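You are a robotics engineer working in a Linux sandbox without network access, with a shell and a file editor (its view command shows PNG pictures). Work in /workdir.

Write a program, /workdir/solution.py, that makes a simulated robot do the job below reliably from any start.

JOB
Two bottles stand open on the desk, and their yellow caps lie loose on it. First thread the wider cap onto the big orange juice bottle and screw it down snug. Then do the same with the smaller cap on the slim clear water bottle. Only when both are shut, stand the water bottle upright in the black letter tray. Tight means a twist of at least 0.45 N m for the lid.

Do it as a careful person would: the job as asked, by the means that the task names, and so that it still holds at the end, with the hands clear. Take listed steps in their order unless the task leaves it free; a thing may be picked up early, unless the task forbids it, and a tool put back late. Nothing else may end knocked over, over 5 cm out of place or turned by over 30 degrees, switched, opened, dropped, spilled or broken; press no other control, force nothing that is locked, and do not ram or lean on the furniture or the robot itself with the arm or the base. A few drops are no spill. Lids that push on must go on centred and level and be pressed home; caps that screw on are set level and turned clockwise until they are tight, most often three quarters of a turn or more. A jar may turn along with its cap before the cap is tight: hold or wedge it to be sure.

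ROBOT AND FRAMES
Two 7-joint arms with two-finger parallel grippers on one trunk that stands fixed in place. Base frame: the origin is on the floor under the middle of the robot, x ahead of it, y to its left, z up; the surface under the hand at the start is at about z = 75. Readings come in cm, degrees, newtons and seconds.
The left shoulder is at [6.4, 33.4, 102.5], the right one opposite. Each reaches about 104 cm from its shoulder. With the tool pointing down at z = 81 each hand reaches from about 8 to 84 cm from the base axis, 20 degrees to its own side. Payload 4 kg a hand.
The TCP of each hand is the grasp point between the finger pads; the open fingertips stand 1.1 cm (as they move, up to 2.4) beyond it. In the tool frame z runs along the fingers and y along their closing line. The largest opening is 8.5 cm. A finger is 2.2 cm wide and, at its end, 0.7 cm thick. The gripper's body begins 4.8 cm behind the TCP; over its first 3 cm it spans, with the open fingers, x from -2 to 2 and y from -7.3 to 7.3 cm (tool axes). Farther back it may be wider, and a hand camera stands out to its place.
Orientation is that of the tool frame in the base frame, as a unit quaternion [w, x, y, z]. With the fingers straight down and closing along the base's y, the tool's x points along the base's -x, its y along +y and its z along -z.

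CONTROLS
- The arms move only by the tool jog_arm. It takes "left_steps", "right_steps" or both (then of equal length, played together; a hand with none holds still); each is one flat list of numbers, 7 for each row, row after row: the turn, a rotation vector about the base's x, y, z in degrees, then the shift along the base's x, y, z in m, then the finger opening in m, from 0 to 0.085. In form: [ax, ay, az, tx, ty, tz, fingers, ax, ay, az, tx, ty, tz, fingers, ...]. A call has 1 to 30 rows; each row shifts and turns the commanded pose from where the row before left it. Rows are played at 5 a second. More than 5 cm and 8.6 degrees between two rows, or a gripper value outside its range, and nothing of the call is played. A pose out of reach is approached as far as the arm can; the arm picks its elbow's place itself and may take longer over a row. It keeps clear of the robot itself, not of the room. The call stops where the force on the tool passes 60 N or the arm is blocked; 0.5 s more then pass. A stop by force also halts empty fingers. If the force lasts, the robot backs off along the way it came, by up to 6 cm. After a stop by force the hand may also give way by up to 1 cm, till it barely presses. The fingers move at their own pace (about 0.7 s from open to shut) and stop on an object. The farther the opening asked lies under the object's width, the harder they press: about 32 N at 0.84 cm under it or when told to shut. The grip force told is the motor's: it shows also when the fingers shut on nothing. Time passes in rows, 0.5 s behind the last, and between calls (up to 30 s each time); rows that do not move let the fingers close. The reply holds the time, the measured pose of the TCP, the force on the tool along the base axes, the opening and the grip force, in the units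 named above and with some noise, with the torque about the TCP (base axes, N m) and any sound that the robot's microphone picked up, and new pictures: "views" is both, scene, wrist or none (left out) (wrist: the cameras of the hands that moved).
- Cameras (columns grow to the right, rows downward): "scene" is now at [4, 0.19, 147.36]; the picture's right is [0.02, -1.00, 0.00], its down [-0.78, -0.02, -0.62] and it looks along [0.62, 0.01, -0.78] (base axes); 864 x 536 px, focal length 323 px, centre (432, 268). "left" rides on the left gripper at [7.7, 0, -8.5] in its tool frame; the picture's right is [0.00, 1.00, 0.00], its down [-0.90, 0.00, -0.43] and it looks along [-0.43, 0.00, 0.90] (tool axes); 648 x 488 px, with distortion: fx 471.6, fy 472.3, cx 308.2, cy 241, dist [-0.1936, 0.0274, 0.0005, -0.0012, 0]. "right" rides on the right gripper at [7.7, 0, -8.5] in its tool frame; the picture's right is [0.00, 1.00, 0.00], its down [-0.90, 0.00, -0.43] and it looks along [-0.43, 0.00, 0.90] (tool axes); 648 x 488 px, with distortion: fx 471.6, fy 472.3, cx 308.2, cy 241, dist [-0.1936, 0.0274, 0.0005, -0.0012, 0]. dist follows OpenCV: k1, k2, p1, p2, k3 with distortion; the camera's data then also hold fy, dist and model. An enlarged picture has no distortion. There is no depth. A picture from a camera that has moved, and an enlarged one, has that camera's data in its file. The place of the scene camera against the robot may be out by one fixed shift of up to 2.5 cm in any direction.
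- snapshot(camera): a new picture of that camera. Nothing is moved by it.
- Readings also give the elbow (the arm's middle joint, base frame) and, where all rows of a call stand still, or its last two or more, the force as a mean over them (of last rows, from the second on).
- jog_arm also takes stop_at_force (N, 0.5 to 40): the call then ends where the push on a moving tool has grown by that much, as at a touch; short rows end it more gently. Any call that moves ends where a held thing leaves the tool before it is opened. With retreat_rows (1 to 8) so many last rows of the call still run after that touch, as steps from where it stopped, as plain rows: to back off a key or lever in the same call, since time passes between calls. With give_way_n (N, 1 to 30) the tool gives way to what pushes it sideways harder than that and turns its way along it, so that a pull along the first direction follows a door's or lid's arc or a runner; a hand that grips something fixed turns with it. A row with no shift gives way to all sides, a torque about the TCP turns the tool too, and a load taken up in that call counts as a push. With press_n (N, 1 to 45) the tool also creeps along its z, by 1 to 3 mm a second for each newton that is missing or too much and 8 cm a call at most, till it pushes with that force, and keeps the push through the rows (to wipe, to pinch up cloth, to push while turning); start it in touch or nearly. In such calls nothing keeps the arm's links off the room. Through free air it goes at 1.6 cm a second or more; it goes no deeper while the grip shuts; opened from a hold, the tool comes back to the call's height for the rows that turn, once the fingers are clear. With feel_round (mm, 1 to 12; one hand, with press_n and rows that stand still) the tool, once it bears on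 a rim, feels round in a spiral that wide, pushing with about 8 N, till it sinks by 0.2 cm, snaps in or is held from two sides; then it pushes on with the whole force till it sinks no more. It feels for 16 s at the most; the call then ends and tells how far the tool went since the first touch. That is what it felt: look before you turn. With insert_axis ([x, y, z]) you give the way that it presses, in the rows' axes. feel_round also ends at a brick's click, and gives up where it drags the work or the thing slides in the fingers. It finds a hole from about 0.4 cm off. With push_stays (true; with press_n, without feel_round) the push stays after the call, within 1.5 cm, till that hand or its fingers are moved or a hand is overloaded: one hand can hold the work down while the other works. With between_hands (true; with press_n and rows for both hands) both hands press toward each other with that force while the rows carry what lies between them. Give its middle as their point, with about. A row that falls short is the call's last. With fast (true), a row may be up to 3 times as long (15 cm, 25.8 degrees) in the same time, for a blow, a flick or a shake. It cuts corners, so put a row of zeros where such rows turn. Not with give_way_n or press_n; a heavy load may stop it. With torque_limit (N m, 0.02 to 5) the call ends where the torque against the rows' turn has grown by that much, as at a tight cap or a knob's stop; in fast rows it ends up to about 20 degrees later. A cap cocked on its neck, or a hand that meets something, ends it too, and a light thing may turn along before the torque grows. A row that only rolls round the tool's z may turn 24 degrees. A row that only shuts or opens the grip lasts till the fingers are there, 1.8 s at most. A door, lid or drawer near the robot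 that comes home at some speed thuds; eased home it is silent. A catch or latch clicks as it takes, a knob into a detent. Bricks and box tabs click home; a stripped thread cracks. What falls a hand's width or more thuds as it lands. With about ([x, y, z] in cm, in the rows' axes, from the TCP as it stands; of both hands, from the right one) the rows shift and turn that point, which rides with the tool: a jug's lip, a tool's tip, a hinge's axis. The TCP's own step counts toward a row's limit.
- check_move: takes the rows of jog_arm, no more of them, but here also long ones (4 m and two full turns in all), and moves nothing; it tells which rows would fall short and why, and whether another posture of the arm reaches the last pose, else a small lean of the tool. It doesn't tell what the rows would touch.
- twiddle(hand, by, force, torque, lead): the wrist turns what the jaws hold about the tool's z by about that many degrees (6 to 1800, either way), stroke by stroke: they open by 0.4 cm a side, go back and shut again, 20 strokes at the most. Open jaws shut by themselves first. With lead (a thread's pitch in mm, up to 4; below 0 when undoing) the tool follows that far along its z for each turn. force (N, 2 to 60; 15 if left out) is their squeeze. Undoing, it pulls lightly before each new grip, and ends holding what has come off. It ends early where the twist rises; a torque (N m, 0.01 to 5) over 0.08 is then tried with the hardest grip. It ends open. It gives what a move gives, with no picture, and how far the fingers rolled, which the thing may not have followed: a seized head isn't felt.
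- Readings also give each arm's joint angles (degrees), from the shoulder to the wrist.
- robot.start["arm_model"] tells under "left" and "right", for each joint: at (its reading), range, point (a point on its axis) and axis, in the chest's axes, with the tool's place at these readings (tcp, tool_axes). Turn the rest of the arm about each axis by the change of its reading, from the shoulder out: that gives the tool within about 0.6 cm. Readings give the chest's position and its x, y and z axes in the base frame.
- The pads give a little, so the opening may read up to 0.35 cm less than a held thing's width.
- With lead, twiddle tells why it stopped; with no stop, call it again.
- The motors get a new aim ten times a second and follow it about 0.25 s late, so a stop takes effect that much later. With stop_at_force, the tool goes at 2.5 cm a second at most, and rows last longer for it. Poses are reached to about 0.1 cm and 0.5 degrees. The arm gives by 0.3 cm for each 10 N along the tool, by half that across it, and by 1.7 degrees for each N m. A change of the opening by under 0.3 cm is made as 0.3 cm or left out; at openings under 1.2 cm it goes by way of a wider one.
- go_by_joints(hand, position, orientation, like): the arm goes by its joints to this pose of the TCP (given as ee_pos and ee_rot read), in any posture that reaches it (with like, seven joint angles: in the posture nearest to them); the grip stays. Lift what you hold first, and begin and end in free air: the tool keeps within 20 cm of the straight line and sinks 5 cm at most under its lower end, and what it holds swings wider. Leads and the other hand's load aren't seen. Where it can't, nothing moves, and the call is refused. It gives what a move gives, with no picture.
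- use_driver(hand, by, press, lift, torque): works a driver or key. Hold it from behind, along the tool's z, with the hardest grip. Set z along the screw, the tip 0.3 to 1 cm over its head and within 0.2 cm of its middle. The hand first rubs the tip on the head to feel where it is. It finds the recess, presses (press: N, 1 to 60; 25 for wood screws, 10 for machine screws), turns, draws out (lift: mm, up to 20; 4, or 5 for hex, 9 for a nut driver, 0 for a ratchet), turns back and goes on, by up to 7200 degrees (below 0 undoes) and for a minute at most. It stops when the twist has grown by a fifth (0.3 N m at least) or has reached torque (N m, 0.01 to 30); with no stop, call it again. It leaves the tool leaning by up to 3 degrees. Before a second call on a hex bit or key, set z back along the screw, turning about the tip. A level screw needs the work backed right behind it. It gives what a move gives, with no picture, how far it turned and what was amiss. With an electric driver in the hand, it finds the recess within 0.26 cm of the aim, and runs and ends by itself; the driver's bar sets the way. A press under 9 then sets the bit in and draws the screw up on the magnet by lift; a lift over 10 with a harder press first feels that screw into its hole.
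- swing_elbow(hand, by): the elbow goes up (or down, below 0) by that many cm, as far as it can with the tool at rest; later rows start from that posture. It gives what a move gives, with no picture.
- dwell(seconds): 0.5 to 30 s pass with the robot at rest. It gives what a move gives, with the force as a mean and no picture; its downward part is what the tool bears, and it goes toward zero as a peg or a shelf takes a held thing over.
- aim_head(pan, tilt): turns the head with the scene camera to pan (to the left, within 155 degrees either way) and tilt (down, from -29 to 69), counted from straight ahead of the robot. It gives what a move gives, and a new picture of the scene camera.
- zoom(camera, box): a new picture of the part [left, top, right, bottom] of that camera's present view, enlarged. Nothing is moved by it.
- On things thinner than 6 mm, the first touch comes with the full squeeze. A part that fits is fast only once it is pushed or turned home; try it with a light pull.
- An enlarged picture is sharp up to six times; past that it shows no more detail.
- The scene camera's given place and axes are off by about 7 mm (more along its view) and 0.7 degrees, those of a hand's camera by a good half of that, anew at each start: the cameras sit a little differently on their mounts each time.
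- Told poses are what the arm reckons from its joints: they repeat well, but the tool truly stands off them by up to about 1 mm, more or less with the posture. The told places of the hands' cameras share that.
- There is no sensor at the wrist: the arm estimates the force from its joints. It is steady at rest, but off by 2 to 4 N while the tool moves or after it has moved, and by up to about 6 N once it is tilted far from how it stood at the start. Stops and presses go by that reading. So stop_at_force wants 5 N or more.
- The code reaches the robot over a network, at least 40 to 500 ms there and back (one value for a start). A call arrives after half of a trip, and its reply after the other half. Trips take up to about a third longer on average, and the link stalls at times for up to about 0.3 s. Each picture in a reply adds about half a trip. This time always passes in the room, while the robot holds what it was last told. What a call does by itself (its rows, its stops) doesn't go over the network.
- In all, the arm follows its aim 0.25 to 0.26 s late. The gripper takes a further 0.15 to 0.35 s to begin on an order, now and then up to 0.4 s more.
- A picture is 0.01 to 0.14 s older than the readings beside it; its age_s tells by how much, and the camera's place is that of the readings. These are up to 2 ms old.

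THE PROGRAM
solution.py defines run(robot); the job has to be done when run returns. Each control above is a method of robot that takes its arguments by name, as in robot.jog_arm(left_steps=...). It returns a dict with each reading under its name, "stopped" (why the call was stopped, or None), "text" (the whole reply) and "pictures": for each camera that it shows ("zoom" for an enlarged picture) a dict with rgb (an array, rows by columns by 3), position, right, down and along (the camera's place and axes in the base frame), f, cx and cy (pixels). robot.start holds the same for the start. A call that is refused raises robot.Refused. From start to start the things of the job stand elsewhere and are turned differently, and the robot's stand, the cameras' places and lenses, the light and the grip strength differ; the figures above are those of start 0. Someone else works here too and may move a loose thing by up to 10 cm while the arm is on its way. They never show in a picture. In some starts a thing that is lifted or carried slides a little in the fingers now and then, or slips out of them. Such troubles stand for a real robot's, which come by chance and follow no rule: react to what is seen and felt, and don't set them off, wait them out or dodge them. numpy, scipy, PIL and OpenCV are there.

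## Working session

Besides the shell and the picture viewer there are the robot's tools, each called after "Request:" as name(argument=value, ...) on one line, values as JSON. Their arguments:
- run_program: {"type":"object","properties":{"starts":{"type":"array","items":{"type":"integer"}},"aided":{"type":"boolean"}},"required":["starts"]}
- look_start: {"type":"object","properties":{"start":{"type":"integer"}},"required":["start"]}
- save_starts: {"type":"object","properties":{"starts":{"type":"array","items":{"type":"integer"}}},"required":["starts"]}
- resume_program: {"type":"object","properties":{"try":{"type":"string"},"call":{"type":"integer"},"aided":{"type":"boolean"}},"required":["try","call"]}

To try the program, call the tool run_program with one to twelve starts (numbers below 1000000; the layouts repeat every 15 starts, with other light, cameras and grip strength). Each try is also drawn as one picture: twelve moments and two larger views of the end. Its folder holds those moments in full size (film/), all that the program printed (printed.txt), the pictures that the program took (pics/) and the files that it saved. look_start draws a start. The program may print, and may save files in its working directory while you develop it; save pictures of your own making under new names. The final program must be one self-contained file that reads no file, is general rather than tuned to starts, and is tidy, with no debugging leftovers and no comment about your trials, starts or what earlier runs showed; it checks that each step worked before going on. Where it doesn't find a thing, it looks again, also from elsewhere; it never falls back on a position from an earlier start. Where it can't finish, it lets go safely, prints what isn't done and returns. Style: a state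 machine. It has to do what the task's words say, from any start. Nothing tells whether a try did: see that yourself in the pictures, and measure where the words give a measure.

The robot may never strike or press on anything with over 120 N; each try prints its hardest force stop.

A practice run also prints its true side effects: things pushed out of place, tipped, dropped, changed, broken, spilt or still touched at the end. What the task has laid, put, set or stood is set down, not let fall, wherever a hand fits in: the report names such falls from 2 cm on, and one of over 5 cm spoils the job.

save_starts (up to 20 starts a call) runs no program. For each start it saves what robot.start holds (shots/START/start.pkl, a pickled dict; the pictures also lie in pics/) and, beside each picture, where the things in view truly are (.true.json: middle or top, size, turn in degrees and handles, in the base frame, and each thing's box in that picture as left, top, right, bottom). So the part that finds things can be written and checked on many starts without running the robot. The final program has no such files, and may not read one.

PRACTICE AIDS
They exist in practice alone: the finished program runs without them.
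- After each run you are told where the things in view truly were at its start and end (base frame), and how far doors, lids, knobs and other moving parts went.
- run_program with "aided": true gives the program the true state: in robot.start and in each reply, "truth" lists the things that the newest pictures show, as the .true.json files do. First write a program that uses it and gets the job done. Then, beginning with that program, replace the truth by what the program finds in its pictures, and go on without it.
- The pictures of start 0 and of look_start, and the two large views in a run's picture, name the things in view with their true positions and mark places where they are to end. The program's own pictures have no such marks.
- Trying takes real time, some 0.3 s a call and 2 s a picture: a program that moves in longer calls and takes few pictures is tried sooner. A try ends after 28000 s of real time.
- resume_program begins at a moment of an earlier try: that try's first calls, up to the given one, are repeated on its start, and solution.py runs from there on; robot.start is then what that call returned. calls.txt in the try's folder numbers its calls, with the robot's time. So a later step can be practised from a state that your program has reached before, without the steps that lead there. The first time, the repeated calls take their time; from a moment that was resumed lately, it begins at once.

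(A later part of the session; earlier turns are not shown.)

```bash
cd /workdir && sed -n 1,420p src/e_job.py
```

```text
# ---------------------------------------------------------------- the job

CAP_GRIP = 2.47     # height of the TCP over the lower edge of a cap that it holds
TIGHT = 0.45
MOST_SETBACKS = 5   # for each state
SWEEP = ((40.0, -30.0), (68.0, -30.0), (68.0, 0.0), (40.0, 0.0),
         (40.0, 30.0), (68.0, 30.0), (40.0, -52.0), (68.0, -52.0))


class Job:
    """The state machine: each state is a method that returns the next one, or None at the end."""

    def __init__(self, robot):
        self.rig = Rig(robot)
        self.arms = {side: Arm(self.rig, side) for side in SHOULDER}
        self.left, self.right = self.arms["left"], self.arms["right"]
        self.juice, self.water = make_bottles()
        self.desk = Desk([self.juice, self.water, self.juice.cap, self.water.cap])
        self.bottle = self.juice      # the one in work
        self.stance = []              # ways for the left hand to steady it
        self.juice_home = None        # where the juice belongs while it stands elsewhere
        self.unloaded_force = None    # what the left hand read before it bore down
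        self.cap_as_taken = None      # how the cap looked in the fingers when they shut on it
        self.idle_twist = 0.0         # what the right hand reads while a cap turns freely

    def run(self):
        state, setbacks = self.survey, Counter()
        while state is not None:
            try:
                state = state()
            except (Trouble, self.rig.robot.Refused) as trouble:
                print(f"{state.__name__}: {trouble}")
                setbacks[state.__name__] += 1
                state = self.recover if max(setbacks.values()) < MOST_SETBACKS else self.give_up

    # -- getting about

    def launch(self, plans):
        """Takes an arm to the start of the best of plans that it has a clear swing to."""
        for last_try in (False, True):
            for plan in sorted(plans[:40], key=self.effort):
                arm = self.arms[plan.side]
                other = self.right if arm is self.left else self.left
                swing = body(arm.side, np.linspace(arm.joints, plan.joints[0], 16)[1:], OPEN)
                room = self.desk.clearance(*swing)
                if (room.min() > min(2.5, room[-1] - 0.1)
                        and room_between(swing, body(other.side, other.joints, OPEN)).min() > 0.0):
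                    try:
                        arm.travel(plan)
                    except self.rig.robot.Refused:
                        continue
                    return arm, plan
            if plans and not last_try:
                arm = self.arms[plans[0].side]
                arm.move(hover(arm.side, arm.position, arm.rotation, TRAVEL_HEIGHT + 10.0), slack=10.0)
        raise Trouble("no clear way for the arm")

    def effort(self, plan):
        return 0.04 * np.abs(plan.joints[0] - self.arms[plan.side].joints).sum() - plan.merit

    def park(self, *arms):
        for arm in arms:
            if not arm.parked:
                self.launch(park_plans(self.desk, arm.side))
                arm.parked = True

    def start(self, plans):
        """Clears the other arm away, then launches one of plans."""
        if not plans:
            raise Trouble("out of reach")
        side = plans[0].side
        self.park(*[arm for arm in self.arms.values() if arm.side != side])
        return self.launch([plan for plan in plans if plan.side == side])

    # -- looking

    def sought(self):
        return [self.juice, self.water] + [bottle.cap for bottle in (self.juice, self.water) if not bottle.capped]

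    def locate_tray(self):
        """Finds the tray with the head's camera, turning the head if it has to; returns the last view."""
        for pan in (None, 25.0, -25.0, 0.0):
            if pan is not None:
                self.rig.call("aim_head", pan=pan, tilt=52.0)
            view = self.rig.view("scene")
            tray = view.find_tray()
            if tray:
                self.desk.tray_xy, self.desk.tray_yaw = tray
                break
        return view

    def scan(self):
        """Rough places of the tray and of all things, from the head's camera."""
        whole = self.locate_tray()
        tiles = []
        for x, y in itertools.product((36.0, 66.0), (-35.0, -3.0, 29.0)):
            column, row = whole.project(np.array([[x, y, DESK + 10.0]]))[0]
            half = np.array([1.0, 0.62]) * (150.0 if x < 50.0 else 115.0)
            middle = np.clip([column, row], half, np.array([whole.width, whole.height]) - half)
            tiles.append(self.rig.view("scene", np.concatenate([middle - half, middle + half])))
        for thing in self.sought():
            sightings = [sighting for sighting in (tile.find(thing.mark) for tile in tiles)
                         if sighting and sighting.xy[0] > DESK_FRONT + thing.radius]
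            if sightings:
                thing.xy = max(sightings, key=lambda sighting: sighting.support).xy

    def look_at(self, xy, unsure, height=TRAVEL_HEIGHT):
        """Looks down at xy with a hand's camera and strikes what it shows well off the list unsure."""
        sides = ("right", "left") if xy[1] < 18.0 else ("left", "right")
        arm, _ = self.start(look_plans(self.desk, sides[0], xy, height) or look_plans(self.desk, sides[1], xy, height))
        view = arm.view()
        bottle = self.bottle
        if (not bottle.capped and bottle.xy is xy and not view.find(bottle.mark, near=xy)
                and view.find(bottle.capped_mark, near=xy, within=4.0)):
            bottle.wear_cap()
            unsure[:] = [thing for thing in unsure if thing is not bottle.cap]
        for thing in list(unsure):
            sighting = view.find(thing.mark)
            if sighting:
                thing.xy = sighting.xy
                if distance(view.origin, thing.xy) < 20.0 or distance(xy, thing.xy) < 4.0:
                    unsure.remove(thing)

    def sight(self, view, thing, tolerance):
        """Where view shows thing, which has to be about where it was."""
        sighting = view.find(thing.mark, near=thing.xy)
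        if sighting is None:
            raise Trouble(f"the {thing.name} isn't to be seen")
        if distance(sighting.xy, thing.xy) > tolerance:
            thing.xy = sighting.xy
            raise Trouble(f"the {thing.name} has moved")
        return sighting.xy

    def pinpoint(self, thing, tolerance):
        """Measures thing from over it, from two opposite sides, so that the camera's own errors cancel."""
        hand = self.right
        for _ in range(2):
            if np.linalg.norm(hand.position - at_height(thing.xy, PASSING_HEIGHT)) > 1.0:
                hand.move(at_height(thing.xy, PASSING_HEIGHT), attitude(hand.yaw))
            if abs(hand.joints[6]) < 30.0:
                hand.wind_to(math.copysign(70.0, hand.joints[6]))
            first = self.sight(hand.view(), thing, tolerance)
            hand.roll(math.copysign(180.0, -hand.joints[6]))
            second = self.sight(hand.view(), thing, tolerance)
            if distance(first, second) > 2.5:
                raise Trouble(f"the {thing.name} has moved")
            thing.xy = (first + second) / 2.0
            if distance(thing.xy, hand.position) < 1.5:
                return

    def cap_in_hand(self):
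        """The line from the camera to where the held cap seems to be, in tool axes, and the cap's seeming size."""
        hand, cap = self.right, self.bottle.cap
        view, mark = hand.view(), cap.mark.standing_on(hand.position[2] - CAP_GRIP)
        sighting = view.measure(mark, hand.position[:2])
        if not hand.holds(cap) or sighting.support < 0.4:
            raise Trouble(f"the {cap.name} doesn't sit well in the fingers")
        return (at_height(sighting.xy, (mark.low + mark.high) / 2.0) - view.origin) @ hand.rotation, sighting.radius

    def slide_of_cap(self):
        """How far the cap has slid in the fingers since they took it."""
        (line_then, size_then), (line, size) = self.cap_as_taken, self.cap_in_hand()
        if np.linalg.norm(line - line_then) < 0.1:
            return STILL
        return self.right.rotation @ (line * size_then / size - line_then)

    # -- handling

    def grasp(self, arm, thing, point):
        """Comes down on thing from a little over point and shuts the fingers."""
        arm.move(at_height(point, arm.position[2]), exact=True)
        if arm.lower(point[2], force=9.0) and arm.position[2] > point[2] + 0.3:
            raise Trouble(f"the fingers met something over the {thing.name}")
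        arm.set_opening(0.0)
        if not arm.holds(thing):
            raise Trouble(f"the fingers missed the {thing.name}")

    def take(self, arm, thing, point):
        self.grasp(arm, thing, point)
        arm.load, arm.way_out = thing, [partial(self.set_down, arm, thing, point[2], leeway=math.inf)]

    def set_down(self, arm, thing, height, leeway=2.0):
        """Lowers thing till it stands, which it should do with the TCP at about height, and lets go of it."""
        if arm.position[2] > height + 10.0:
            arm.move(at_height(arm.position, height + 4.0), pace=2.0)
        arm.lower(height - 1.0)
        if arm.position[2] > height + 0.4:
            arm.lower(height - 1.0)
        if arm.position[2] > height + leeway:
            raise Trouble(f"something is under the {thing.name}")
        arm.way_out = []
        arm.set_opening(opening_for(thing))

    def carry(self, thing, goal, lift, floor=DESK):
        """Takes thing from above and sets it down at goal."""
        way = self.desk.route(thing, goal, tray=floor == DESK)
        arm, plan = self.start(carry_plans(self.desk, thing, way, lift) if way else [])
        rotation = plan.pose[1]
        arm.set_opening(opening_for(thing))
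        arm.move(at_height(grip_point(thing, thing.xy, rotation), PASSING_HEIGHT))
        for height, tolerance in ((7.0, 2.0), (3.5, 1.0)):
            arm.move(grip_point(thing, thing.xy, rotation) + height * UP)
            thing.xy = self.sight(arm.view(), thing, tolerance)
        point = grip_point(thing, thing.xy, rotation)
        self.take(arm, thing, point)
        arm.move(point + min(lift, 3.0) * UP, pace=1.0)
        for corner in [thing.xy] + way[1:]:
            arm.go_in(grip_point(thing, corner, rotation) + lift * UP, pace=1.8)
        arm.way_out.append(partial(arm.move, arm.position, pace=1.0))
        self.set_down(arm, thing, point[2] + floor - DESK)
        thing.xy = goal
        arm.back_out()

    def move_aside(self, bottle):
        """Stands bottle at a free place where both hands can work on it."""
        for spot in free_spots(self.desk, bottle, 7.0):
            if (distance(spot, bottle.xy) < 4.0 or distance(spot, SHOULDER["right"]) > 60.0
                    or not (bottle.tight or stances(self.desk, bottle, spot))):
                continue
            way = self.desk.route(bottle, spot)
            if way and carry_plans(self.desk, bottle, way, 1.2):
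                if bottle is self.juice and self.juice_home is None:
                    self.juice_home = bottle.xy
                self.carry(bottle, spot, 1.2)
                return
        raise Trouble(f"no place to work on the {bottle.name}")

    def bear_down(self, force):
        """The steadying hand presses its bottle onto the desk, which then helps to stop it from turning."""
        self.unloaded_force = self.left.reading("wrist_force")[2]
        self.left.rest(12, press_n=float(self.unloaded_force + force), insert_axis=[0, 0, -1], push_stays=True)

    def take_new_grip(self):
        """Opens round the cap on the neck, winds the wrist back and takes the cap again."""
        bottle, hand = self.bottle, self.right
        hand.set_opening(bottle.cap.width + 1.2)
        hand.wind_to(130.0)
        hand.move(at_height(bottle.xy, bottle.seat + CAP_GRIP - 0.1), attitude(hand.yaw), exact=True)
        hand.set_opening(0.0)
        if not hand.holds(bottle.cap):
            raise Trouble(f"the fingers missed the {bottle.cap.name}")

    def free_hands(self):
        """Puts back what the hands carry, lets go of what they hold and takes them up into free air."""
        for arm in (self.right, self.left):
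            if arm.load is not None and arm.gap < arm.load.width - 1.0:
                arm.load, arm.way_out = None, []
            if arm is self.left and self.unloaded_force is not None:
                force, self.unloaded_force = max(self.unloaded_force, 1.0), None
                arm.rest(12, press_n=float(force), insert_axis=[0, 0, -1])
            if arm.load is None and (arm.way_out or arm.opening == 0.0):
                arm.set_opening(OPEN if arm.way_out else min(arm.gap + 2.2, OPEN))
            arm.back_out()
            if arm.opening < OPEN:
                arm.set_opening(OPEN)

    def ways_to_cap(self, cap_xy, holder_joints):
        return pick_yaws(self.desk, self.bottle.cap, cap_xy, self.bottle.xy, holder_spheres(holder_joints))

    def in_tray(self):
        return self.water.xy is not None and self.desk.outside_tray(self.water.xy) < -self.water.radius

    # -- states

    def survey(self):
        """Finds all things: roughly from the head, then each from close by."""
        self.park(self.left, self.right)
        self.scan()
        unsure, sweep = self.sought(), list(SWEEP)
        while unsure:
            placed = [thing for thing in unsure if thing.xy is not None]
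            if placed:
                thing = min(placed, key=lambda other: other.xy[1])
                expected = thing.xy
                self.look_at(expected, unsure)
                if thing in unsure and thing.xy is expected:
                    thing.xy = None
            elif sweep:
                self.look_at(np.array(sweep.pop(0)), unsure, TRAVEL_HEIGHT + 10.0)
            else:
                raise Trouble(f"the {unsure[0].name} isn't to be found")
        return self.choose

    def choose(self):
        """Picks the next piece of work."""
        if self.water.tight:
            if self.juice_home is not None and self.desk.floor_room(self.juice_home, self.juice) > 0.0:
                return self.put_back
            return self.finish if self.in_tray() else self.stow
        self.bottle = bottle = self.water if self.juice.tight else self.juice
        self.stance = stances(self.desk, bottle, bottle.xy)
        if not self.stance:
            return self.bring_near
        if bottle.capped:
            return self.steady
        with_cap = [plan for plan in self.stance[:5] if len(self.ways_to_cap(bottle.cap.xy, plan.joints[-1])) >= 4]
        if not with_cap:
            return self.lay_out_cap
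        self.stance = with_cap
        return self.steady

    def bring_near(self):
        self.move_aside(self.bottle)
        return self.choose

    def lay_out_cap(self):
        """Lays the cap where the upright right hand can take it, or else clears the nearest bottle away from it."""
        cap = self.bottle.cap
        spots = (spot for spot in free_spots(self.desk, cap, 9.0)[:40]
                 if len(self.ways_to_cap(spot, self.stance[0].joints[-1])) >= 14)
        for spot in itertools.islice(spots, 4):
            way = self.desk.route(cap, spot)
            for lift in (2.5, PASSING_HEIGHT - DESK - CAP_GRIP) if way else ():
                if carry_plans(self.desk, cap, way, lift):
                    self.carry(cap, spot, lift)
                    return self.choose
        nearest = min(self.juice, self.water, key=lambda bottle: distance(bottle.xy, cap.xy))
        if distance(nearest.xy, cap.xy) > 20.0:
            raise Trouble(f"the {cap.name} can't be reached")
        self.move_aside(nearest)
        return self.choose

    def steady(self):
        """The left hand takes the bottle by its shoulder, guided by the right hand's camera."""
        bottle, holder, hand = self.bottle, self.left, self.right
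        self.start(capper_plans(self.desk, bottle, bottle.xy, holder_spheres(self.stance[0].joints[-1])))
        bottle.xy = self.sight(hand.view(), bottle, 2.5)
        self.pinpoint(bottle, 2.0)
        capper = body("right", hand.joints, OPEN)
        _, plan = self.launch([plan for plan in self.stance
                               if room_between(holder_spheres(plan.joints[-1]), capper)[0] > 1.0])
        for point in hold_way(bottle, bottle.xy, plan.yaw)[1:]:
            holder.go_in(point, plan.pose[1], exact=point[2] == bottle.hold_height)
            self.sight(hand.view(), bottle, 1.2)
        holder.set_opening(bottle.hold_gap[1])
        if holder.gap > bottle.hold_gap[1] + 0.2:
            raise Trouble(f"the hand is too low on the {bottle.name}")
        holder.set_opening(0.0)
        if holder.gap < bottle.hold_gap[0]:
            raise Trouble(f"the hand missed the {bottle.name}")
        self.bear_down(14.0 if bottle is self.juice else 20.0)
        self.pinpoint(bottle, 2.0)
        return self.return_to_cap if bottle.capped else self.fetch_cap

    def fetch_cap(self):
        cap, hand = self.bottle.cap, self.right
        hand.set_opening(opening_for(cap))
        self.pinpoint(cap, 14.0)
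        yaws = self.ways_to_cap(cap.xy, self.left.joints)
        if not yaws:
            raise Trouble(f"the {cap.name} can't be reached")
        rotation = attitude(yaws[0])
        point = grip_point(cap, cap.xy, rotation)
        hand.roll_to(yaws[0])
        hand.move(at_height(point, PASSING_HEIGHT), rotation)
        hand.move(point + 6.0 * UP, rotation)
        self.sight(hand.view(), cap, 1.2)
        hand.move(point + 3.0 * UP, rotation, exact=True)
        self.take(hand, cap, point)
        self.cap_as_taken = self.cap_in_hand()
        hand.move(at_height(point, PASSING_HEIGHT), pace=3.0)
        return self.seat_cap

    def seat_cap(self):
        """Sets the cap level on the neck and, if it lands on the rim, feels it into place."""
        bottle, hand = self.bottle, self.right
        hand.go_in(at_height(bottle.xy, PASSING_HEIGHT), pace=3.0)
        hand.way_out.append(partial(hand.roll_to, hand.yaw))
        hand.wind_to(130.0)
        slide = self.slide_of_cap()
        seated = at_height(bottle.xy, bottle.seat + CAP_GRIP) - slide
        hand.go_in(seated + 2.0 * UP, attitude(hand.yaw), pace=1.5, exact=True)
        hand.lower(seated[2] - 0.8)
        if hand.position[2] > seated[2] - 0.7:
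            hand.rest(6, press_n=8)
        if hand.position[2] > seated[2] + 0.3:
            hand.rest(10, press_n=10, feel_round=5)
        if not (hand.holds(bottle.cap) and -0.7 < hand.position[2] - seated[2] < 0.35):
            raise Trouble(f"the {bottle.cap.name} doesn't sit on the neck")
        hand.load, hand.way_out = None, []
        bottle.wear_cap()
        if slide.any():
            self.take_new_grip()
        return self.screw_down

    def return_to_cap(self):
        """Takes up a cap again that was left on its neck."""
        bottle, hand = self.bottle, self.right
        hand.set_opening(opening_for(bottle.cap))
        hand.wind_to(130.0)
        self.grasp(hand, bottle.cap, at_height(bottle.xy, bottle.seat + CAP_GRIP - 0.1))
        return self.screw_down

    def screw_down(self):
        """Turns the cap clockwise under a light push till it begins to bite."""
        hand = self.right
        twists = [hand.twist]
        for _ in range(12):
            if hand.joints[6] < -105.0:
                self.take_new_grip()
            stopped = hand.play([(-8.0 * UP, STILL)] * 7, press_n=8, torque_limit=0.3)
            self.idle_twist = float(np.median(twists))
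            if stopped or hand.twist > self.idle_twist + 0.35:
                return self.tighten
            twists.append(hand.twist)
        raise Trouble(f"the {self.bottle.cap.name} doesn't catch the thread")

    def tighten(self):
        """Turns on by a few degrees at a time till two readings show the twist that is wanted."""
        bottle, hand = self.bottle, self.right
        if hand.joints[6] < -135.0:
            self.take_new_grip()
        twists = [0.0, 0.0]
        while len(twists) < 14 and sorted(twists)[-2] < bottle.twist:
            hand.play([(-1.0 * UP, STILL)] * 3)
            twists.append(hand.twist - self.idle_twist)
        twist = sorted(twists)[-2]
        if twist < TIGHT + 0.03:
            raise Trouble(f"the {bottle.cap.name} doesn't get tight")
        print(f"The {bottle.cap.name} is on the {bottle.name}, tightened with {twist:.2f} N m.")
```

```bash
cd /workdir && sed -n 420,470p src/e_job.py; cat dev/spy.py; cat dev/sub.py; ls runs | tail -8; ls runs/021_start1
```

```text
        print(f"The {bottle.cap.name} is on the {bottle.name}, tightened with {twist:.2f} N m.")
        bottle.tight = True
        return self.let_go

    def let_go(self):
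        self.free_hands()
        return self.choose

    def put_back(self):
        self.carry(self.juice, self.juice_home, 1.2)
        self.juice_home = None
        return self.choose

    def stow(self):
        """Stands the water bottle in the middle of the tray; the survey then shows whether it stands there."""
        self.park(self.left, self.right)
        self.locate_tray()
        if self.desk.tray_xy is None:
            raise Trouble("the tray isn't to be found")
        self.carry(self.water, self.desk.tray_xy, TRAY_RIM + 2.0 - DESK, TRAY_FLOOR)
        return self.survey

    def finish(self):
        self.park(self.left, self.right)
        print("Both bottles are shut, and the water bottle stands in the tray.")

    def recover(self):
        self.free_hands()
        return self.survey

    def give_up(self):
        for step in (self.free_hands, self.free_hands, partial(self.park, self.left, self.right)):
            try:
                step()
            except (Trouble, self.rig.robot.Refused) as trouble:
                print(f"give_up: {trouble}")
        undone = [f"the {bottle.name} isn't shut tight" for bottle in (self.juice, self.water) if not bottle.tight]
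        if not self.in_tray():
            undone.append("the water bottle doesn't stand in the tray")
        if self.juice_home is not None:
            undone.append("the juice bottle isn't back in its place")
        print("Not done: " + ("; ".join(undone) or "the last check") + ".")


def run(robot):
    Job(robot).run()


# ---- dev only: log truth and calls
_run = run


class _Spy:
    def __init__(s, robot):
        s._r = robot; s.start = robot.start; s.Refused = robot.Refused; s._last = {}; s._n = 0; s._rd = robot.start
        s._log = open('log.txt', 'w'); s._note(robot.start)
        s.start = dict(s.start); s.start['pictures'] = dict(s.start.get('pictures') or {})
        for c in ('scene', 'left', 'right'):
            if c not in s.start['pictures']: s.start['pictures'][c] = robot.snapshot(camera=c)['pictures'][c]

    def _note(s, r):
        for t in r.get('truth') or []:
            if t['name'][:5] == 'lette' and 'top' not in t: continue
            k = t['name'][:5] + (str(sorted(t['size'])[1]) if t['name'] == 'lid' else '')
            p = np.array(t.get('centre', t.get('top')), float); v = (p, t.get('yaw'), t.get('tilt'))
            o = s._last.get(k)
            if o is None or np.abs(o[0] - p).max() > 0.15 or (v[1] is not None and abs((o[1] - v[1] + 180) % 360 - 180) > 3) or (v[2] is not None and abs(o[2] - v[2]) > 1):
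                s._last[k] = v; m = f"      truth #{s._n} {k} {p.tolist()} yaw {v[1]} tilt {v[2]}"
                s._log.write(m + '\n')

    def __getattr__(s, name):
        f = getattr(s._r, name)

        def g(**k):
            r = f(**k); s._n += 1
            o = {a: b for a, b in k.items() if not a.endswith('_steps')}
            hs = [h for h in ('left', 'right') if h + '_steps' in k or k.get('hand') == h]
            m = f"#{s._n} {name} {o if name != 'go_by_joints' else np.round(k['like']).tolist()}"
            if 'clock' in r:
                s._rd = r; m += f" t={r['clock']:.1f}"
                for h in hs:
                    m += f" {h} n={len(k.get(h + '_steps', [])) // 7} p={r[h + '_ee_pos']} g={r[h + '_finger_gap']}/{r[h + '_grasp_force']} F={r[h + '_wrist_force']} Tz={r[h + '_wrist_torque'][2]} q={np.round(r[h + '_joint angles']).astype(int).tolist()}"
                for h in ('left', 'right'):
                    if h not in hs: m += f" ({h[0]} {r[h + '_ee_pos']} {r[h + '_finger_gap']} Fz={r[h + '_wrist_force'][2]} Tz={r[h + '_wrist_torque'][2]})"
                ex = [l for l in r['text'].split('\n') if l and not l.startswith(('left', 'right', 'chest', 'head', 'clock', 'truth', 'stops so far'))]
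                if ex: m += ' || ' + ' | '.join(ex)[:400]
            s._log.write(m + '\n'); s._note(r); s._log.flush()
            return r
        return g


def run(robot):
    import builtins, functools
    spy = _Spy(robot)
    globals()['print'] = lambda *a: (builtins.print(*a), builtins.print('>>>', *a, file=spy._log))
    def wrap(name):
        f = getattr(Job, name)
        @functools.wraps(f)
        def g(self):
            print(f"[{self.rig.readings['clock']:.0f} s] {name}", *[t.xy.round(1) for t in self.desk.standing()] if name == 'choose' else [])
            return f(self)
        setattr(Job, name, g)
    names = list(vars(Job)); [wrap(n) for n in names[names.index('survey'):] if callable(getattr(Job, n)) and not n.startswith('_')]
    f0 = Job.slide_of_cap
    def sl(self):
        s = f0(self)
        if s.any(): print('SLIDE', s.round(2))
        return s
    Job.slide_of_cap = sl
    _run(spy)
def sub(f,*pairs):
    s=open('/workdir/'+f).read()
    for a,b in pairs:
        assert s.count(a)==1,(f,a,s.count(a)); s=s.replace(a,b)
    open('/workdir/'+f,'w').write(s)
def between(f,a,b,new):
    s=open('/workdir/'+f).read(); i=s.index(a); j=s.index(b,i) if b else len(s)
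    open('/workdir/'+f,'w').write(s[:i]+new+s[j:])
019_start11
020_start7
021_start1
021_start10
021_start13
021_start3
021_start4
021_start9
calls.txt
film
film.png
log.txt
pics
printed.txt
solution.py
```

```bash
cd /workdir && cat runs/021_start1/printed.txt; awk '/>>> .* screw_down/{p=1} />>> .* (let_go|recover)/{p=0} p' runs/021_start1/log.txt | cut -c1-330 | sed 's/right n=/n=/' | head -150
```

```text
[0 s] survey
[26 s] choose [ 28.2 -19.4] [49.6  6.9] [ 38.1 -28.8] [35.6 -4.3]
[26 s] steady
[72 s] fetch_cap
[98 s] seat_cap
[114 s] screw_down
[120 s] tighten
tighten: the wide cap doesn't get tight
[135 s] recover
[153 s] survey
[179 s] choose [ 27.3 -19.3] [48.6  7. ] [34.7 -4.3]
[179 s] steady
[212 s] return_to_cap
[227 s] screw_down
[230 s] tighten
The wide cap is on the juice bottle, tightened with 0.77 N m.
[237 s] let_go
[255 s] choose [ 27.6 -20.1] [48.6  7. ] [34.7 -4.3]
[255 s] steady
[298 s] fetch_cap
[322 s] seat_cap
[339 s] screw_down
[350 s] tighten
tighten: the small cap doesn't get tight
[365 s] recover
[384 s] survey
[406 s] choose [ 27.8 -19.6] [48.8  6.7]
[406 s] steady
[440 s] return_to_cap
[455 s] screw_down
[456 s] tighten
The small cap is on the water bottle, tightened with 0.69 N m.
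[463 s] let_go
[482 s] choose [ 27.8 -19.6] [49.3  5.8]
[482 s] stow
[533 s] survey
[556 s] choose [ 28.2 -19.8] [38.1 33.8]
[556 s] finish
Both bottles are shut, and the water bottle stands in the tray.
>>> [114 s] screw_down
#58 jog_arm {'press_n': 8, 'torque_limit': 0.3} t=116.1 n=7 p=[27.35, -19.89, 97.38] g=4.05/28.1 F=[2.0, 2.9, 7.6] Tz=0.08 q=[80, -5, 45, 124, 5, 60, 61] (l [27.27, -20.13, 91.11] 6.37 Fz=16.6 Tz=0.29)
      truth #58 lid4.1 [27.3, -20.2, 95.6] yaw -172.0 tilt 0
#59 jog_arm {'press_n': 8, 'torque_limit': 0.3} t=118.2 n=7 p=[27.46, -19.96, 97.31] g=4.05/27.8 F=[4.9, 0.2, 5.6] Tz=-0.15 q=[72, -4, 40, 124, 2, 60, 8] (l [27.22, -20.07, 91.12] 6.37 Fz=17.6 Tz=0.23)
      truth #59 lid4.1 [27.3, -20.1, 95.6] yaw 132.0 tilt 1
#60 jog_arm {'press_n': 8, 'torque_limit': 0.3} t=120.4 n=7 p=[27.62, -20.08, 97.26] g=4.08/28.4 F=[0.9, 0.0, -0.2] Tz=0.06 q=[68, -4, 38, 124, 1, 59, -23] (l [27.3, -20.07, 91.09] 6.37 Fz=14.8 Tz=0.51) || stopped in row 5 (right hand): the torque grew by the amount asked; the commanded pose is now the measured one
      truth #60 lid4.1 [27.4, -20.1, 95.5] yaw 98.0 tilt 0
>>> [120 s] tighten
#61 jog_arm {} t=121.7 n=3 p=[27.62, -20.08, 97.26] g=4.08/28.3 F=[0.8, -2.0, 0.3] Tz=0.12 q=[68, -4, 37, 124, 1, 59, -27] (l [27.3, -20.06, 91.1] 6.37 Fz=15.4 Tz=0.45)
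#62 jog_arm {} t=122.8 n=3 p=[27.63, -20.1, 97.25] g=4.08/27.9 F=[2.4, -1.2, -0.8] Tz=-0.01 q=[68, -4, 37, 124, 1, 59, -30] (l [27.31, -20.06, 91.09] 6.37 Fz=16.5 Tz=0.23)
      truth #62 lid4.1 [27.4, -20.1, 95.5] yaw 93.0 tilt 0
#63 jog_arm {} t=124.2 n=3 p=[27.61, -20.07, 97.25] g=4.08/27.8 F=[2.8, -3.0, -0.1] Tz=0.0 q=[67, -4, 36, 125, 1, 59, -33] (l [27.3, -20.03, 91.1] 6.37 Fz=16.5 Tz=0.23)
#64 jog_arm {} t=125.3 n=3 p=[27.6, -20.09, 97.25] g=4.08/27.5 F=[2.4, -2.8, -0.2] Tz=0.01 q=[67, -4, 36, 125, 1, 58, -36] (l [27.3, -20.04, 91.1] 6.37 Fz=16.5 Tz=0.19)
      truth #64 lid4.1 [27.4, -20.1, 95.5] yaw 87.0 tilt 0
#65 jog_arm {} t=126.5 n=3 p=[27.62, -20.13, 97.24] g=4.08/27.7 F=[0.9, -2.6, 0.1] Tz=0.03 q=[66, -4, 36, 125, 1, 58, -39] (l [27.31, -20.06, 91.1] 6.37 Fz=16.0 Tz=0.44)
#66 jog_arm {} t=127.8 n=3 p=[27.61, -20.11, 97.24] g=4.08/27.9 F=[2.3, -2.4, 0.0] Tz=0.13 q=[66, -4, 36, 125, 1, 58, -42] (l [27.3, -20.04, 91.1] 6.37 Fz=15.6 Tz=0.51)
      truth #66 lid4.1 [27.4, -20.1, 95.5] yaw 81.0 tilt 0
#67 jog_arm {} t=129.0 n=3 p=[27.61, -20.11, 97.24] g=4.08/27.5 F=[1.9, -2.3, 0.0] Tz=0.09 q=[66, -4, 35, 125, 1, 58, -44] (l [27.3, -20.03, 91.1] 6.37 Fz=17.4 Tz=0.39)
#68 jog_arm {} t=130.2 n=3 p=[27.6, -20.14, 97.22] g=4.08/27.1 F=[2.1, -1.3, -0.6] Tz=0.03 q=[66, -4, 35, 125, 1, 58, -48] (l [27.31, -20.06, 91.1] 6.37 Fz=16.5 Tz=0.59)
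      truth #68 lid4.1 [27.4, -20.1, 95.5] yaw 74.0 tilt 0
#69 jog_arm {} t=131.4 n=3 p=[27.57, -20.08, 97.22] g=4.08/27.3 F=[2.4, -2.7, -0.9] Tz=-0.13 q=[65, -4, 34, 125, 1, 58, -51] (l [27.29, -20.04, 91.1] 6.37 Fz=16.6 Tz=0.6)
#70 jog_arm {} t=132.6 n=3 p=[27.57, -20.09, 97.22] g=4.08/28.1 F=[2.4, -2.8, -0.4] Tz=-0.03 q=[65, -5, 34, 125, 2, 58, -54] (l [27.29, -20.04, 91.1] 6.37 Fz=17.6 Tz=0.37)
      truth #70 lid4.1 [27.4, -20.0, 95.5] yaw 68.0 tilt 0
#71 jog_arm {} t=133.8 n=3 p=[27.57, -20.13, 97.21] g=4.08/27.6 F=[1.7, -2.8, -0.4] Tz=-0.02 q=[65, -5, 34, 125, 1, 58, -57] (l [27.29, -20.06, 91.09] 6.37 Fz=17.1 Tz=0.29)
#72 jog_arm {} t=135.2 n=3 p=[27.58, -20.14, 97.21] g=4.08/28.0 F=[1.7, -3.0, 0.1] Tz=-0.08 q=[64, -5, 33, 125, 2, 58, -60] (l [27.3, -20.07, 91.09] 6.37 Fz=17.3 Tz=0.24)
      truth #72 lid4.1 [27.4, -20.1, 95.5] yaw 62.0 tilt 0
>>> tighten: the wide cap doesn't get tight
>>> [227 s] screw_down
#121 jog_arm {'press_n': 8, 'torque_limit': 0.3} t=229.1 n=7 p=[27.54, -20.11, 97.37] g=4.01/28.0 F=[-1.2, 0.0, 6.0] Tz=-0.06 q=[130, -32, 69, 125, 32, 70, 32] (l [27.43, -20.13, 91.07] 6.4 Fz=19.1 Tz=0.62)
      truth #121 lid4.1 [27.5, -20.2, 95.4] yaw 7.0 tilt 0
#122 jog_arm {'press_n': 8, 'torque_limit': 0.3} t=230.4 n=7 p=[27.51, -20.16, 97.36] g=4.01/27.7 F=[-0.3, -1.6, -0.2] Tz=-0.41 q=[125, -27, 70, 125, 27, 67, 22] (l [27.41, -20.13, 91.1] 6.4 Fz=18.1 Tz=0.89) || stopped in row 4 (right hand): the torque grew by the amount asked; the commanded pose is now the measured one
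      truth #122 lid4.1 [27.5, -20.2, 95.4] yaw -10.0 tilt 0
>>> [230 s] tighten
#123 jog_arm {} t=231.6 n=3 p=[27.52, -20.18, 97.36] g=4.01/27.6 F=[0.1, -2.0, 0.0] Tz=0.25 q=[124, -26, 71, 125, 27, 66, 21] (l [27.42, -20.16, 91.1] 6.4 Fz=17.5 Tz=0.3)
#124 jog_arm {} t=232.8 n=3 p=[27.53, -20.19, 97.36] g=4.01/27.2 F=[-2.7, -1.7, 0.5] Tz=0.56 q=[124, -25, 71, 125, 26, 66, 20] (l [27.42, -20.17, 91.1] 6.4 Fz=17.8 Tz=-0.19)
      truth #124 lid4.1 [27.5, -20.2, 95.4] yaw -14.0 tilt 0
#125 jog_arm {} t=234.0 n=3 p=[27.53, -20.19, 97.36] g=4.01/27.3 F=[-1.8, -0.9, -0.1] Tz=0.68 q=[123, -24, 71, 125, 25, 66, 18] (l [27.42, -20.17, 91.1] 6.4 Fz=17.7 Tz=-0.02)
#126 jog_arm {} t=235.2 n=3 p=[27.53, -20.19, 97.36] g=4.01/28.2 F=[-2.8, -0.8, -0.3] Tz=0.72 q=[123, -24, 71, 125, 25, 65, 16] (l [27.42, -20.17, 91.1] 6.4 Fz=17.8 Tz=-0.23)
      truth #126 lid4.1 [27.5, -20.2, 95.4] yaw -19.0 tilt 0
#127 jog_arm {} t=236.6 n=3 p=[27.53, -20.2, 97.35] g=4.01/27.9 F=[-1.0, -1.1, 0.1] Tz=0.75 q=[122, -23, 71, 125, 24, 65, 14] (l [27.42, -20.18, 91.1] 6.4 Fz=18.7 Tz=-0.33)
>>> The wide cap is on the juice bottle, tightened with 0.77 N m.
>>> [339 s] screw_down
#178 jog_arm {'press_n': 8, 'torque_limit': 0.3} t=341.3 n=7 p=[49.17, 6.06, 98.1] g=3.12/28.3 F=[-2.4, -2.1, 7.9] Tz=0.1 q=[17, 54, -68, 59, 49, 92, 70] (l [48.95, 6.21, 92.69] 4.01 Fz=18.7 Tz=0.39)
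      truth #178 lid3.2 [49.0, 6.2, 96.2] yaw 110.0 tilt 0
#179 jog_arm {'press_n': 8, 'torque_limit': 0.3} t=343.4 n=7 p=[49.09, 6.08, 98.05] g=3.12/27.8 F=[-3.2, -4.2, 8.1] Tz=-0.01 q=[21, 50, -55, 59, 39, 88, 19] (l [49.06, 6.24, 92.71] 4.01 Fz=19.6 Tz=0.46)
      truth #179 lid3.2 [49.1, 6.2, 96.2] yaw 54.0 tilt 1
#180 jog_arm {'press_n': 8, 'torque_limit': 0.3} t=345.4 n=7 p=[48.96, 6.19, 97.98] g=3.12/28.4 F=[-5.2, -1.9, 7.7] Tz=-0.05 q=[25, 46, -41, 58, 29, 85, -32] (l [49.11, 6.21, 92.71] 4.01 Fz=19.5 Tz=0.31)
      truth #180 water [49.1, 6.2, 85.7] yaw 19.0 tilt 1
      truth #180 lid3.2 [49.2, 6.2, 96.1] yaw -2.0 tilt 1
#181 jog_arm {'press_n': 8, 'torque_limit': 0.3} t=347.9 n=7 p=[48.92, 6.31, 97.89] g=3.12/27.6 F=[-5.3, 0.5, 7.8] Tz=-0.09 q=[31, 44, -28, 58, 19, 83, -82] (l [49.07, 6.15, 92.71] 4.01 Fz=18.1 Tz=0.48)
      truth #181 lid3.2 [49.1, 6.1, 96.1] yaw -58.0 tilt 1
#182 jog_arm {'press_n': 8, 'torque_limit': 0.3} t=349.6 n=7 p=[48.91, 6.32, 97.86] g=3.12/27.7 F=[1.1, 1.7, -1.1] Tz=-0.1 q=[33, 43, -21, 58, 14, 82, -106] (l [48.99, 6.09, 92.7] 4.01 Fz=19.1 Tz=0.53) || stopped in row 4 (right hand): the torque grew by the amount asked; the commanded pose is now the measured one
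      truth #182 lid3.2 [49.0, 6.0, 96.0] yaw -85.0 tilt 1
>>> [350 s] tighten
#183 jog_arm {} t=351.7 n=3 p=[48.96, 6.33, 97.86] g=3.12/28.0 F=[-2.7, 1.9, 0.2] Tz=0.21 q=[33, 43, -20, 57, 13, 83, -107] (l [49.02, 6.1, 92.7] 4.01 Fz=21.5 Tz=0.33)
#184 jog_arm {} t=352.9 n=3 p=[48.95, 6.31, 97.86] g=3.12/27.3 F=[-2.8, 2.4, -0.5] Tz=0.21 q=[33, 43, -20, 58, 13, 82, -110] (l [49.0, 6.08, 92.71] 4.01 Fz=19.6 Tz=0.29)
      truth #184 lid3.2 [49.0, 6.0, 96.0] yaw -89.0 tilt 1
#185 jog_arm {} t=354.1 n=3 p=[48.96, 6.3, 97.86] g=3.12/27.6 F=[-2.4, 2.2, -0.6] Tz=0.17 q=[34, 43, -19, 58, 12, 82, -112] (l [49.0, 6.07, 92.71] 4.01 Fz=19.2 Tz=0.28)
#186 jog_arm {} t=355.4 n=3 p=[48.97, 6.31, 97.86] g=3.12/28.0 F=[-2.5, 1.1, -0.6] Tz=0.2 q=[34, 43, -18, 58, 12, 82, -115] (l [49.01, 6.07, 92.71] 4.01 Fz=19.1 Tz=0.23)
      truth #186 lid3.2 [49.0, 6.0, 96.0] yaw -94.0 tilt 1
#187 jog_arm {} t=356.6 n=3 p=[48.98, 6.34, 97.88] g=3.12/27.0 F=[-0.8, 1.3, -1.3] Tz=0.14 q=[34, 42, -17, 58, 11, 82, -118] (l [49.02, 5.99, 92.7] 3.95 Fz=18.8 Tz=0.16)
#188 jog_arm {} t=357.8 n=3 p=[49.03, 6.33, 97.88] g=3.12/27.7 F=[-0.1, 3.0, -1.4] Tz=0.26 q=[35, 42, -17, 58, 11, 82, -121] (l [49.06, 5.91, 92.73] 3.91 Fz=19.7 Tz=0.13)
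      truth #188 water [49.1, 6.1, 85.7] yaw 14.0 tilt 0
      truth #188 lid3.2 [49.1, 6.0, 96.0] yaw -99.0 tilt 0
#189 jog_arm {} t=359.0 n=3 p=[49.03, 6.36, 97.86] g=3.12/28.1 F=[0.2, 2.0, -1.3] Tz=0.29 q=[35, 42, -16, 58, 10, 81, -123] (l [49.06, 5.93, 92.72] 3.91 Fz=19.5 Tz=0.15)
#190 jog_arm {} t=360.2 n=3 p=[49.02, 6.35, 97.86] g=3.12/27.6 F=[1.4, 2.3, -1.6] Tz=0.36 q=[35, 42, -15, 58, 10, 81, -126] (l [49.04, 5.9, 92.73] 3.91 Fz=20.4 Tz=0.07)
      truth #190 lid3.2 [49.1, 6.0, 96.0] yaw -104.0 tilt 0
#191 jog_arm {} t=361.4 n=3 p=[49.02, 6.34, 97.86] g=3.12/27.9 F=[1.4, 1.2, -1.8] Tz=0.29 q=[35, 42, -15, 58, 9, 81, -128] (l [49.02, 5.88, 92.73] 3.91 Fz=20.2 Tz=-0.05)
#192 jog_arm {} t=362.6 n=3 p=[49.01, 6.34, 97.86] g=3.12/27.6 F=[0.9, 2.8, -1.4] Tz=0.24 q=[36, 42, -14, 59, 8, 81, -131] (l [49.01, 5.87, 92.73] 3.91 Fz=20.6 Tz=-0.03)
      truth #192 lid3.2 [49.0, 6.0, 96.0] yaw -109.0 tilt 1
#193 jog_arm {} t=363.8 n=3 p=[49.04, 6.37, 97.85] g=3.12/27.6 F=[1.2, 2.2, -0.9] Tz=0.25 q=[36, 42, -13, 59, 8, 81, -134] (l [49.02, 5.88, 92.73] 3.91 Fz=19.8 Tz=-0.01)
#194 jog_arm {} t=365.0 n=3 p=[49.03, 6.34, 97.85] g=3.12/27.3 F=[0.5, 1.9, -1.9] Tz=0.37 q=[36, 42, -12, 59, 8, 80, -136] (l [48.99, 5.8, 92.72] 3.91 Fz=19.2 Tz=0.04)
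      truth #194 water [49.1, 6.0, 85.7] yaw 10.0 tilt 0
      truth #194 lid3.2 [49.0, 6.0, 96.0] yaw -114.0 tilt 1
>>> tighten: the small cap doesn't get tight
>>> [455 s] screw_down
#244 jog_arm {'press_n': 8, 'torque_limit': 0.3} t=456.1 n=7 p=[49.24, 5.93, 97.93] g=3.12/27.7 F=[-0.6, 1.7, 0.0] Tz=-0.4 q=[21, 49, -52, 59, 37, 86, 86] (l [49.14, 5.81, 92.75] 3.91 Fz=18.2 Tz=0.82) || stopped in row 2 (right hand): the torque grew by the amount asked; the commanded pose is now the measured one
>>> [456 s] tighten
#245 jog_arm {} t=457.3 n=3 p=[49.24, 5.94, 97.93] g=3.12/28.0 F=[0.2, 3.0, -0.2] Tz=0.29 q=[21, 49, -51, 59, 36, 86, 84] (l [49.14, 5.82, 92.75] 3.91 Fz=20.9 Tz=0.25)
#246 jog_arm {} t=458.5 n=3 p=[49.26, 5.91, 97.93] g=3.12/27.1 F=[0.6, 1.7, -0.3] Tz=0.56 q=[22, 48, -50, 59, 36, 86, 82] (l [49.15, 5.79, 92.75] 3.91 Fz=21.2 Tz=0.04)
#247 jog_arm {} t=459.7 n=3 p=[49.24, 5.96, 97.93] g=3.12/27.6 F=[-1.7, 0.0, -0.4] Tz=0.49 q=[22, 48, -50, 59, 36, 86, 79] (l [49.1, 5.74, 92.72] 3.91 Fz=20.9 Tz=0.05)
#248 jog_arm {} t=460.9 n=3 p=[49.32, 5.97, 97.94] g=3.12/27.6 F=[-0.1, 3.7, -0.1] Tz=0.38 q=[22, 48, -49, 59, 35, 86, 76] (l [49.15, 5.7, 92.72] 3.88 Fz=20.1 Tz=0.13)
      truth #248 water [49.3, 6.0, 85.7] yaw 6.0 tilt 0
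      truth #248 lid3.2 [49.3, 6.0, 96.0] yaw -119.0 tilt 0
#249 jog_arm {} t=462.1 n=3 p=[49.32, 5.94, 97.94] g=3.12/27.7 F=[0.3, 2.0, -0.1] Tz=0.46 q=[22, 48, -48, 59, 35, 85, 74] (l [49.14, 5.64, 92.72] 3.88 Fz=20.2 Tz=-0.03)
#250 jog_arm {} t=463.4 n=3 p=[49.24, 5.94, 97.96] g=3.12/28.1 F=[-1.4, 2.9, -0.5] Tz=0.58 q=[23, 48, -48, 59, 34, 85, 71] (l [49.07, 5.58, 92.72] 3.88 Fz=19.5 Tz=-0.22)
      truth #250 water [49.2, 5.9, 85.6] yaw 2.0 tilt 0
      truth #250 lid3.2 [49.2, 5.9, 96.0] yaw -123.0 tilt 0
>>> The small cap is on the water bottle, tightened with 0.69 N m.
```

```bash
cd /workdir && cat dev/bx.sh; ls dev; f=$(ls -t dev/x_*.py | head -1); echo $f; cat $f; grep -n "#17[5-8]\|#18[12]" runs/021_start1/log.txt | cut -c1-300; sed -n 178,186p runs/021_start1/calls.txt | cut -c1-200
```

```text
#!/bin/sh
cd /workdir
cat src/a_head.py src/b_vision.py src/c_geometry.py src/d_motion.py src/e_job.py $1 dev/spy.py > solution.py
__pycache__
build.sh
bx.sh
cal.py
cal2.py
ds.py
fails.py
grid.py
lib.py
mont.py
reg.py
reg2.py
reg3.py
spy.py
sub.py
t.py
tp.py
tv.py
vw.py
x_press.py
x_slide.py
dev/x_slide.py

def run(robot):
    job = Job(robot)
    hand, holder = job.right, job.left
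    hand.opening = holder.opening = 0.0
    def note(tag):
        r = robot.snapshot(camera='right')
        for t in r['truth']:
            if t['name'] == 'lid' and sorted(t['size'])[1] < 3.5:
                print(tag, 'rel', ((np.array(t['centre']) - hand.position) @ hand.rotation).round(2), 'yaw', round((t['yaw'] - hand.yaw) % 360), 'tilt', t['tilt'], 'gap', hand.gap)
    note('grasp')
    home = hand.position
    try:
        hand.move(at_height(home, 103.5), pace=3.0); note('up')
        for k in range(8):
            hand.move(np.array([59.46, -12.46, 103.5]), pace=3.0); note('over')
            hand.move(at_height(home, 103.5), pace=3.0); note('back')
    except Trouble as t:
        print(t)
        hand.rest(10); note('after')
226:#175 jog_arm {'stop_at_force': 7.0} t=331.9 right n=13 p=[49.01, 6.1, 98.81] g=3.12/27.7 F=[-1.0, 1.5, 0.8] Tz=0.03 q=[17, 59, -80, 58, 58, 98, 122] (l [48.94, 6.15, 92.7] 4.01 Fz=20.4 Tz=0.53) || stopped in row 8 (right hand): the force on the tool changed by as much as was asked; the commanded
227:      truth #175 lid3.2 [48.8, 6.0, 97.0] yaw 166.0 tilt 0
228:#176 jog_arm {'press_n': 8} t=333.7 right n=6 p=[49.01, 6.14, 98.79] g=3.12/27.6 F=[-1.7, 1.8, 7.4] Tz=0.02 q=[16, 59, -80, 58, 58, 98, 122] (l [48.93, 6.18, 92.69] 4.01 Fz=20.3 Tz=0.52)
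229:#177 jog_arm {'press_n': 10, 'feel_round': 5} t=338.8 right n=10 p=[49.22, 6.15, 98.18] g=3.12/27.3 F=[0.3, 0.9, 1.0] Tz=-0.11 q=[16, 59, -79, 58, 58, 97, 122] (l [48.95, 6.13, 92.7] 4.01 Fz=18.6 Tz=0.43) || the right tool went since the first touch: [0.23, 0.03, -0.64] | stopped in row 10 (righ
230:      truth #177 lid3.2 [49.0, 6.0, 96.3] yaw 166.0 tilt 0
232:#178 jog_arm {'press_n': 8, 'torque_limit': 0.3} t=341.3 right n=7 p=[49.17, 6.06, 98.1] g=3.12/28.3 F=[-2.4, -2.1, 7.9] Tz=0.1 q=[17, 54, -68, 59, 49, 92, 70] (l [48.95, 6.21, 92.69] 4.01 Fz=18.7 Tz=0.39)
233:      truth #178 lid3.2 [49.0, 6.2, 96.2] yaw 110.0 tilt 0
239:#181 jog_arm {'press_n': 8, 'torque_limit': 0.3} t=347.9 right n=7 p=[48.92, 6.31, 97.89] g=3.12/27.6 F=[-5.3, 0.5, 7.8] Tz=-0.09 q=[31, 44, -28, 58, 19, 83, -82] (l [49.07, 6.15, 92.71] 4.01 Fz=18.1 Tz=0.48)
240:      truth #181 lid3.2 [49.1, 6.1, 96.1] yaw -58.0 tilt 1
241:#182 jog_arm {'press_n': 8, 'torque_limit': 0.3} t=349.6 right n=7 p=[48.91, 6.32, 97.86] g=3.12/27.7 F=[1.1, 1.7, -1.1] Tz=-0.1 q=[33, 43, -21, 58, 14, 82, -106] (l [48.99, 6.09, 92.7] 4.01 Fz=19.1 Tz=0.53) || stopped in row 4 (right hand): the torque grew by the amount asked; the commanded pos
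242:      truth #182 lid3.2 [49.0, 6.0, 96.0] yaw -85.0 tilt 1
178 341.3 s jog_arm
179 343.4 s jog_arm
180 345.4 s jog_arm
181 347.9 s jog_arm
182 349.6 s jog_arm
183 351.7 s jog_arm
184 352.9 s jog_arm
185 354.1 s jog_arm
186 355.4 s jog_arm
```

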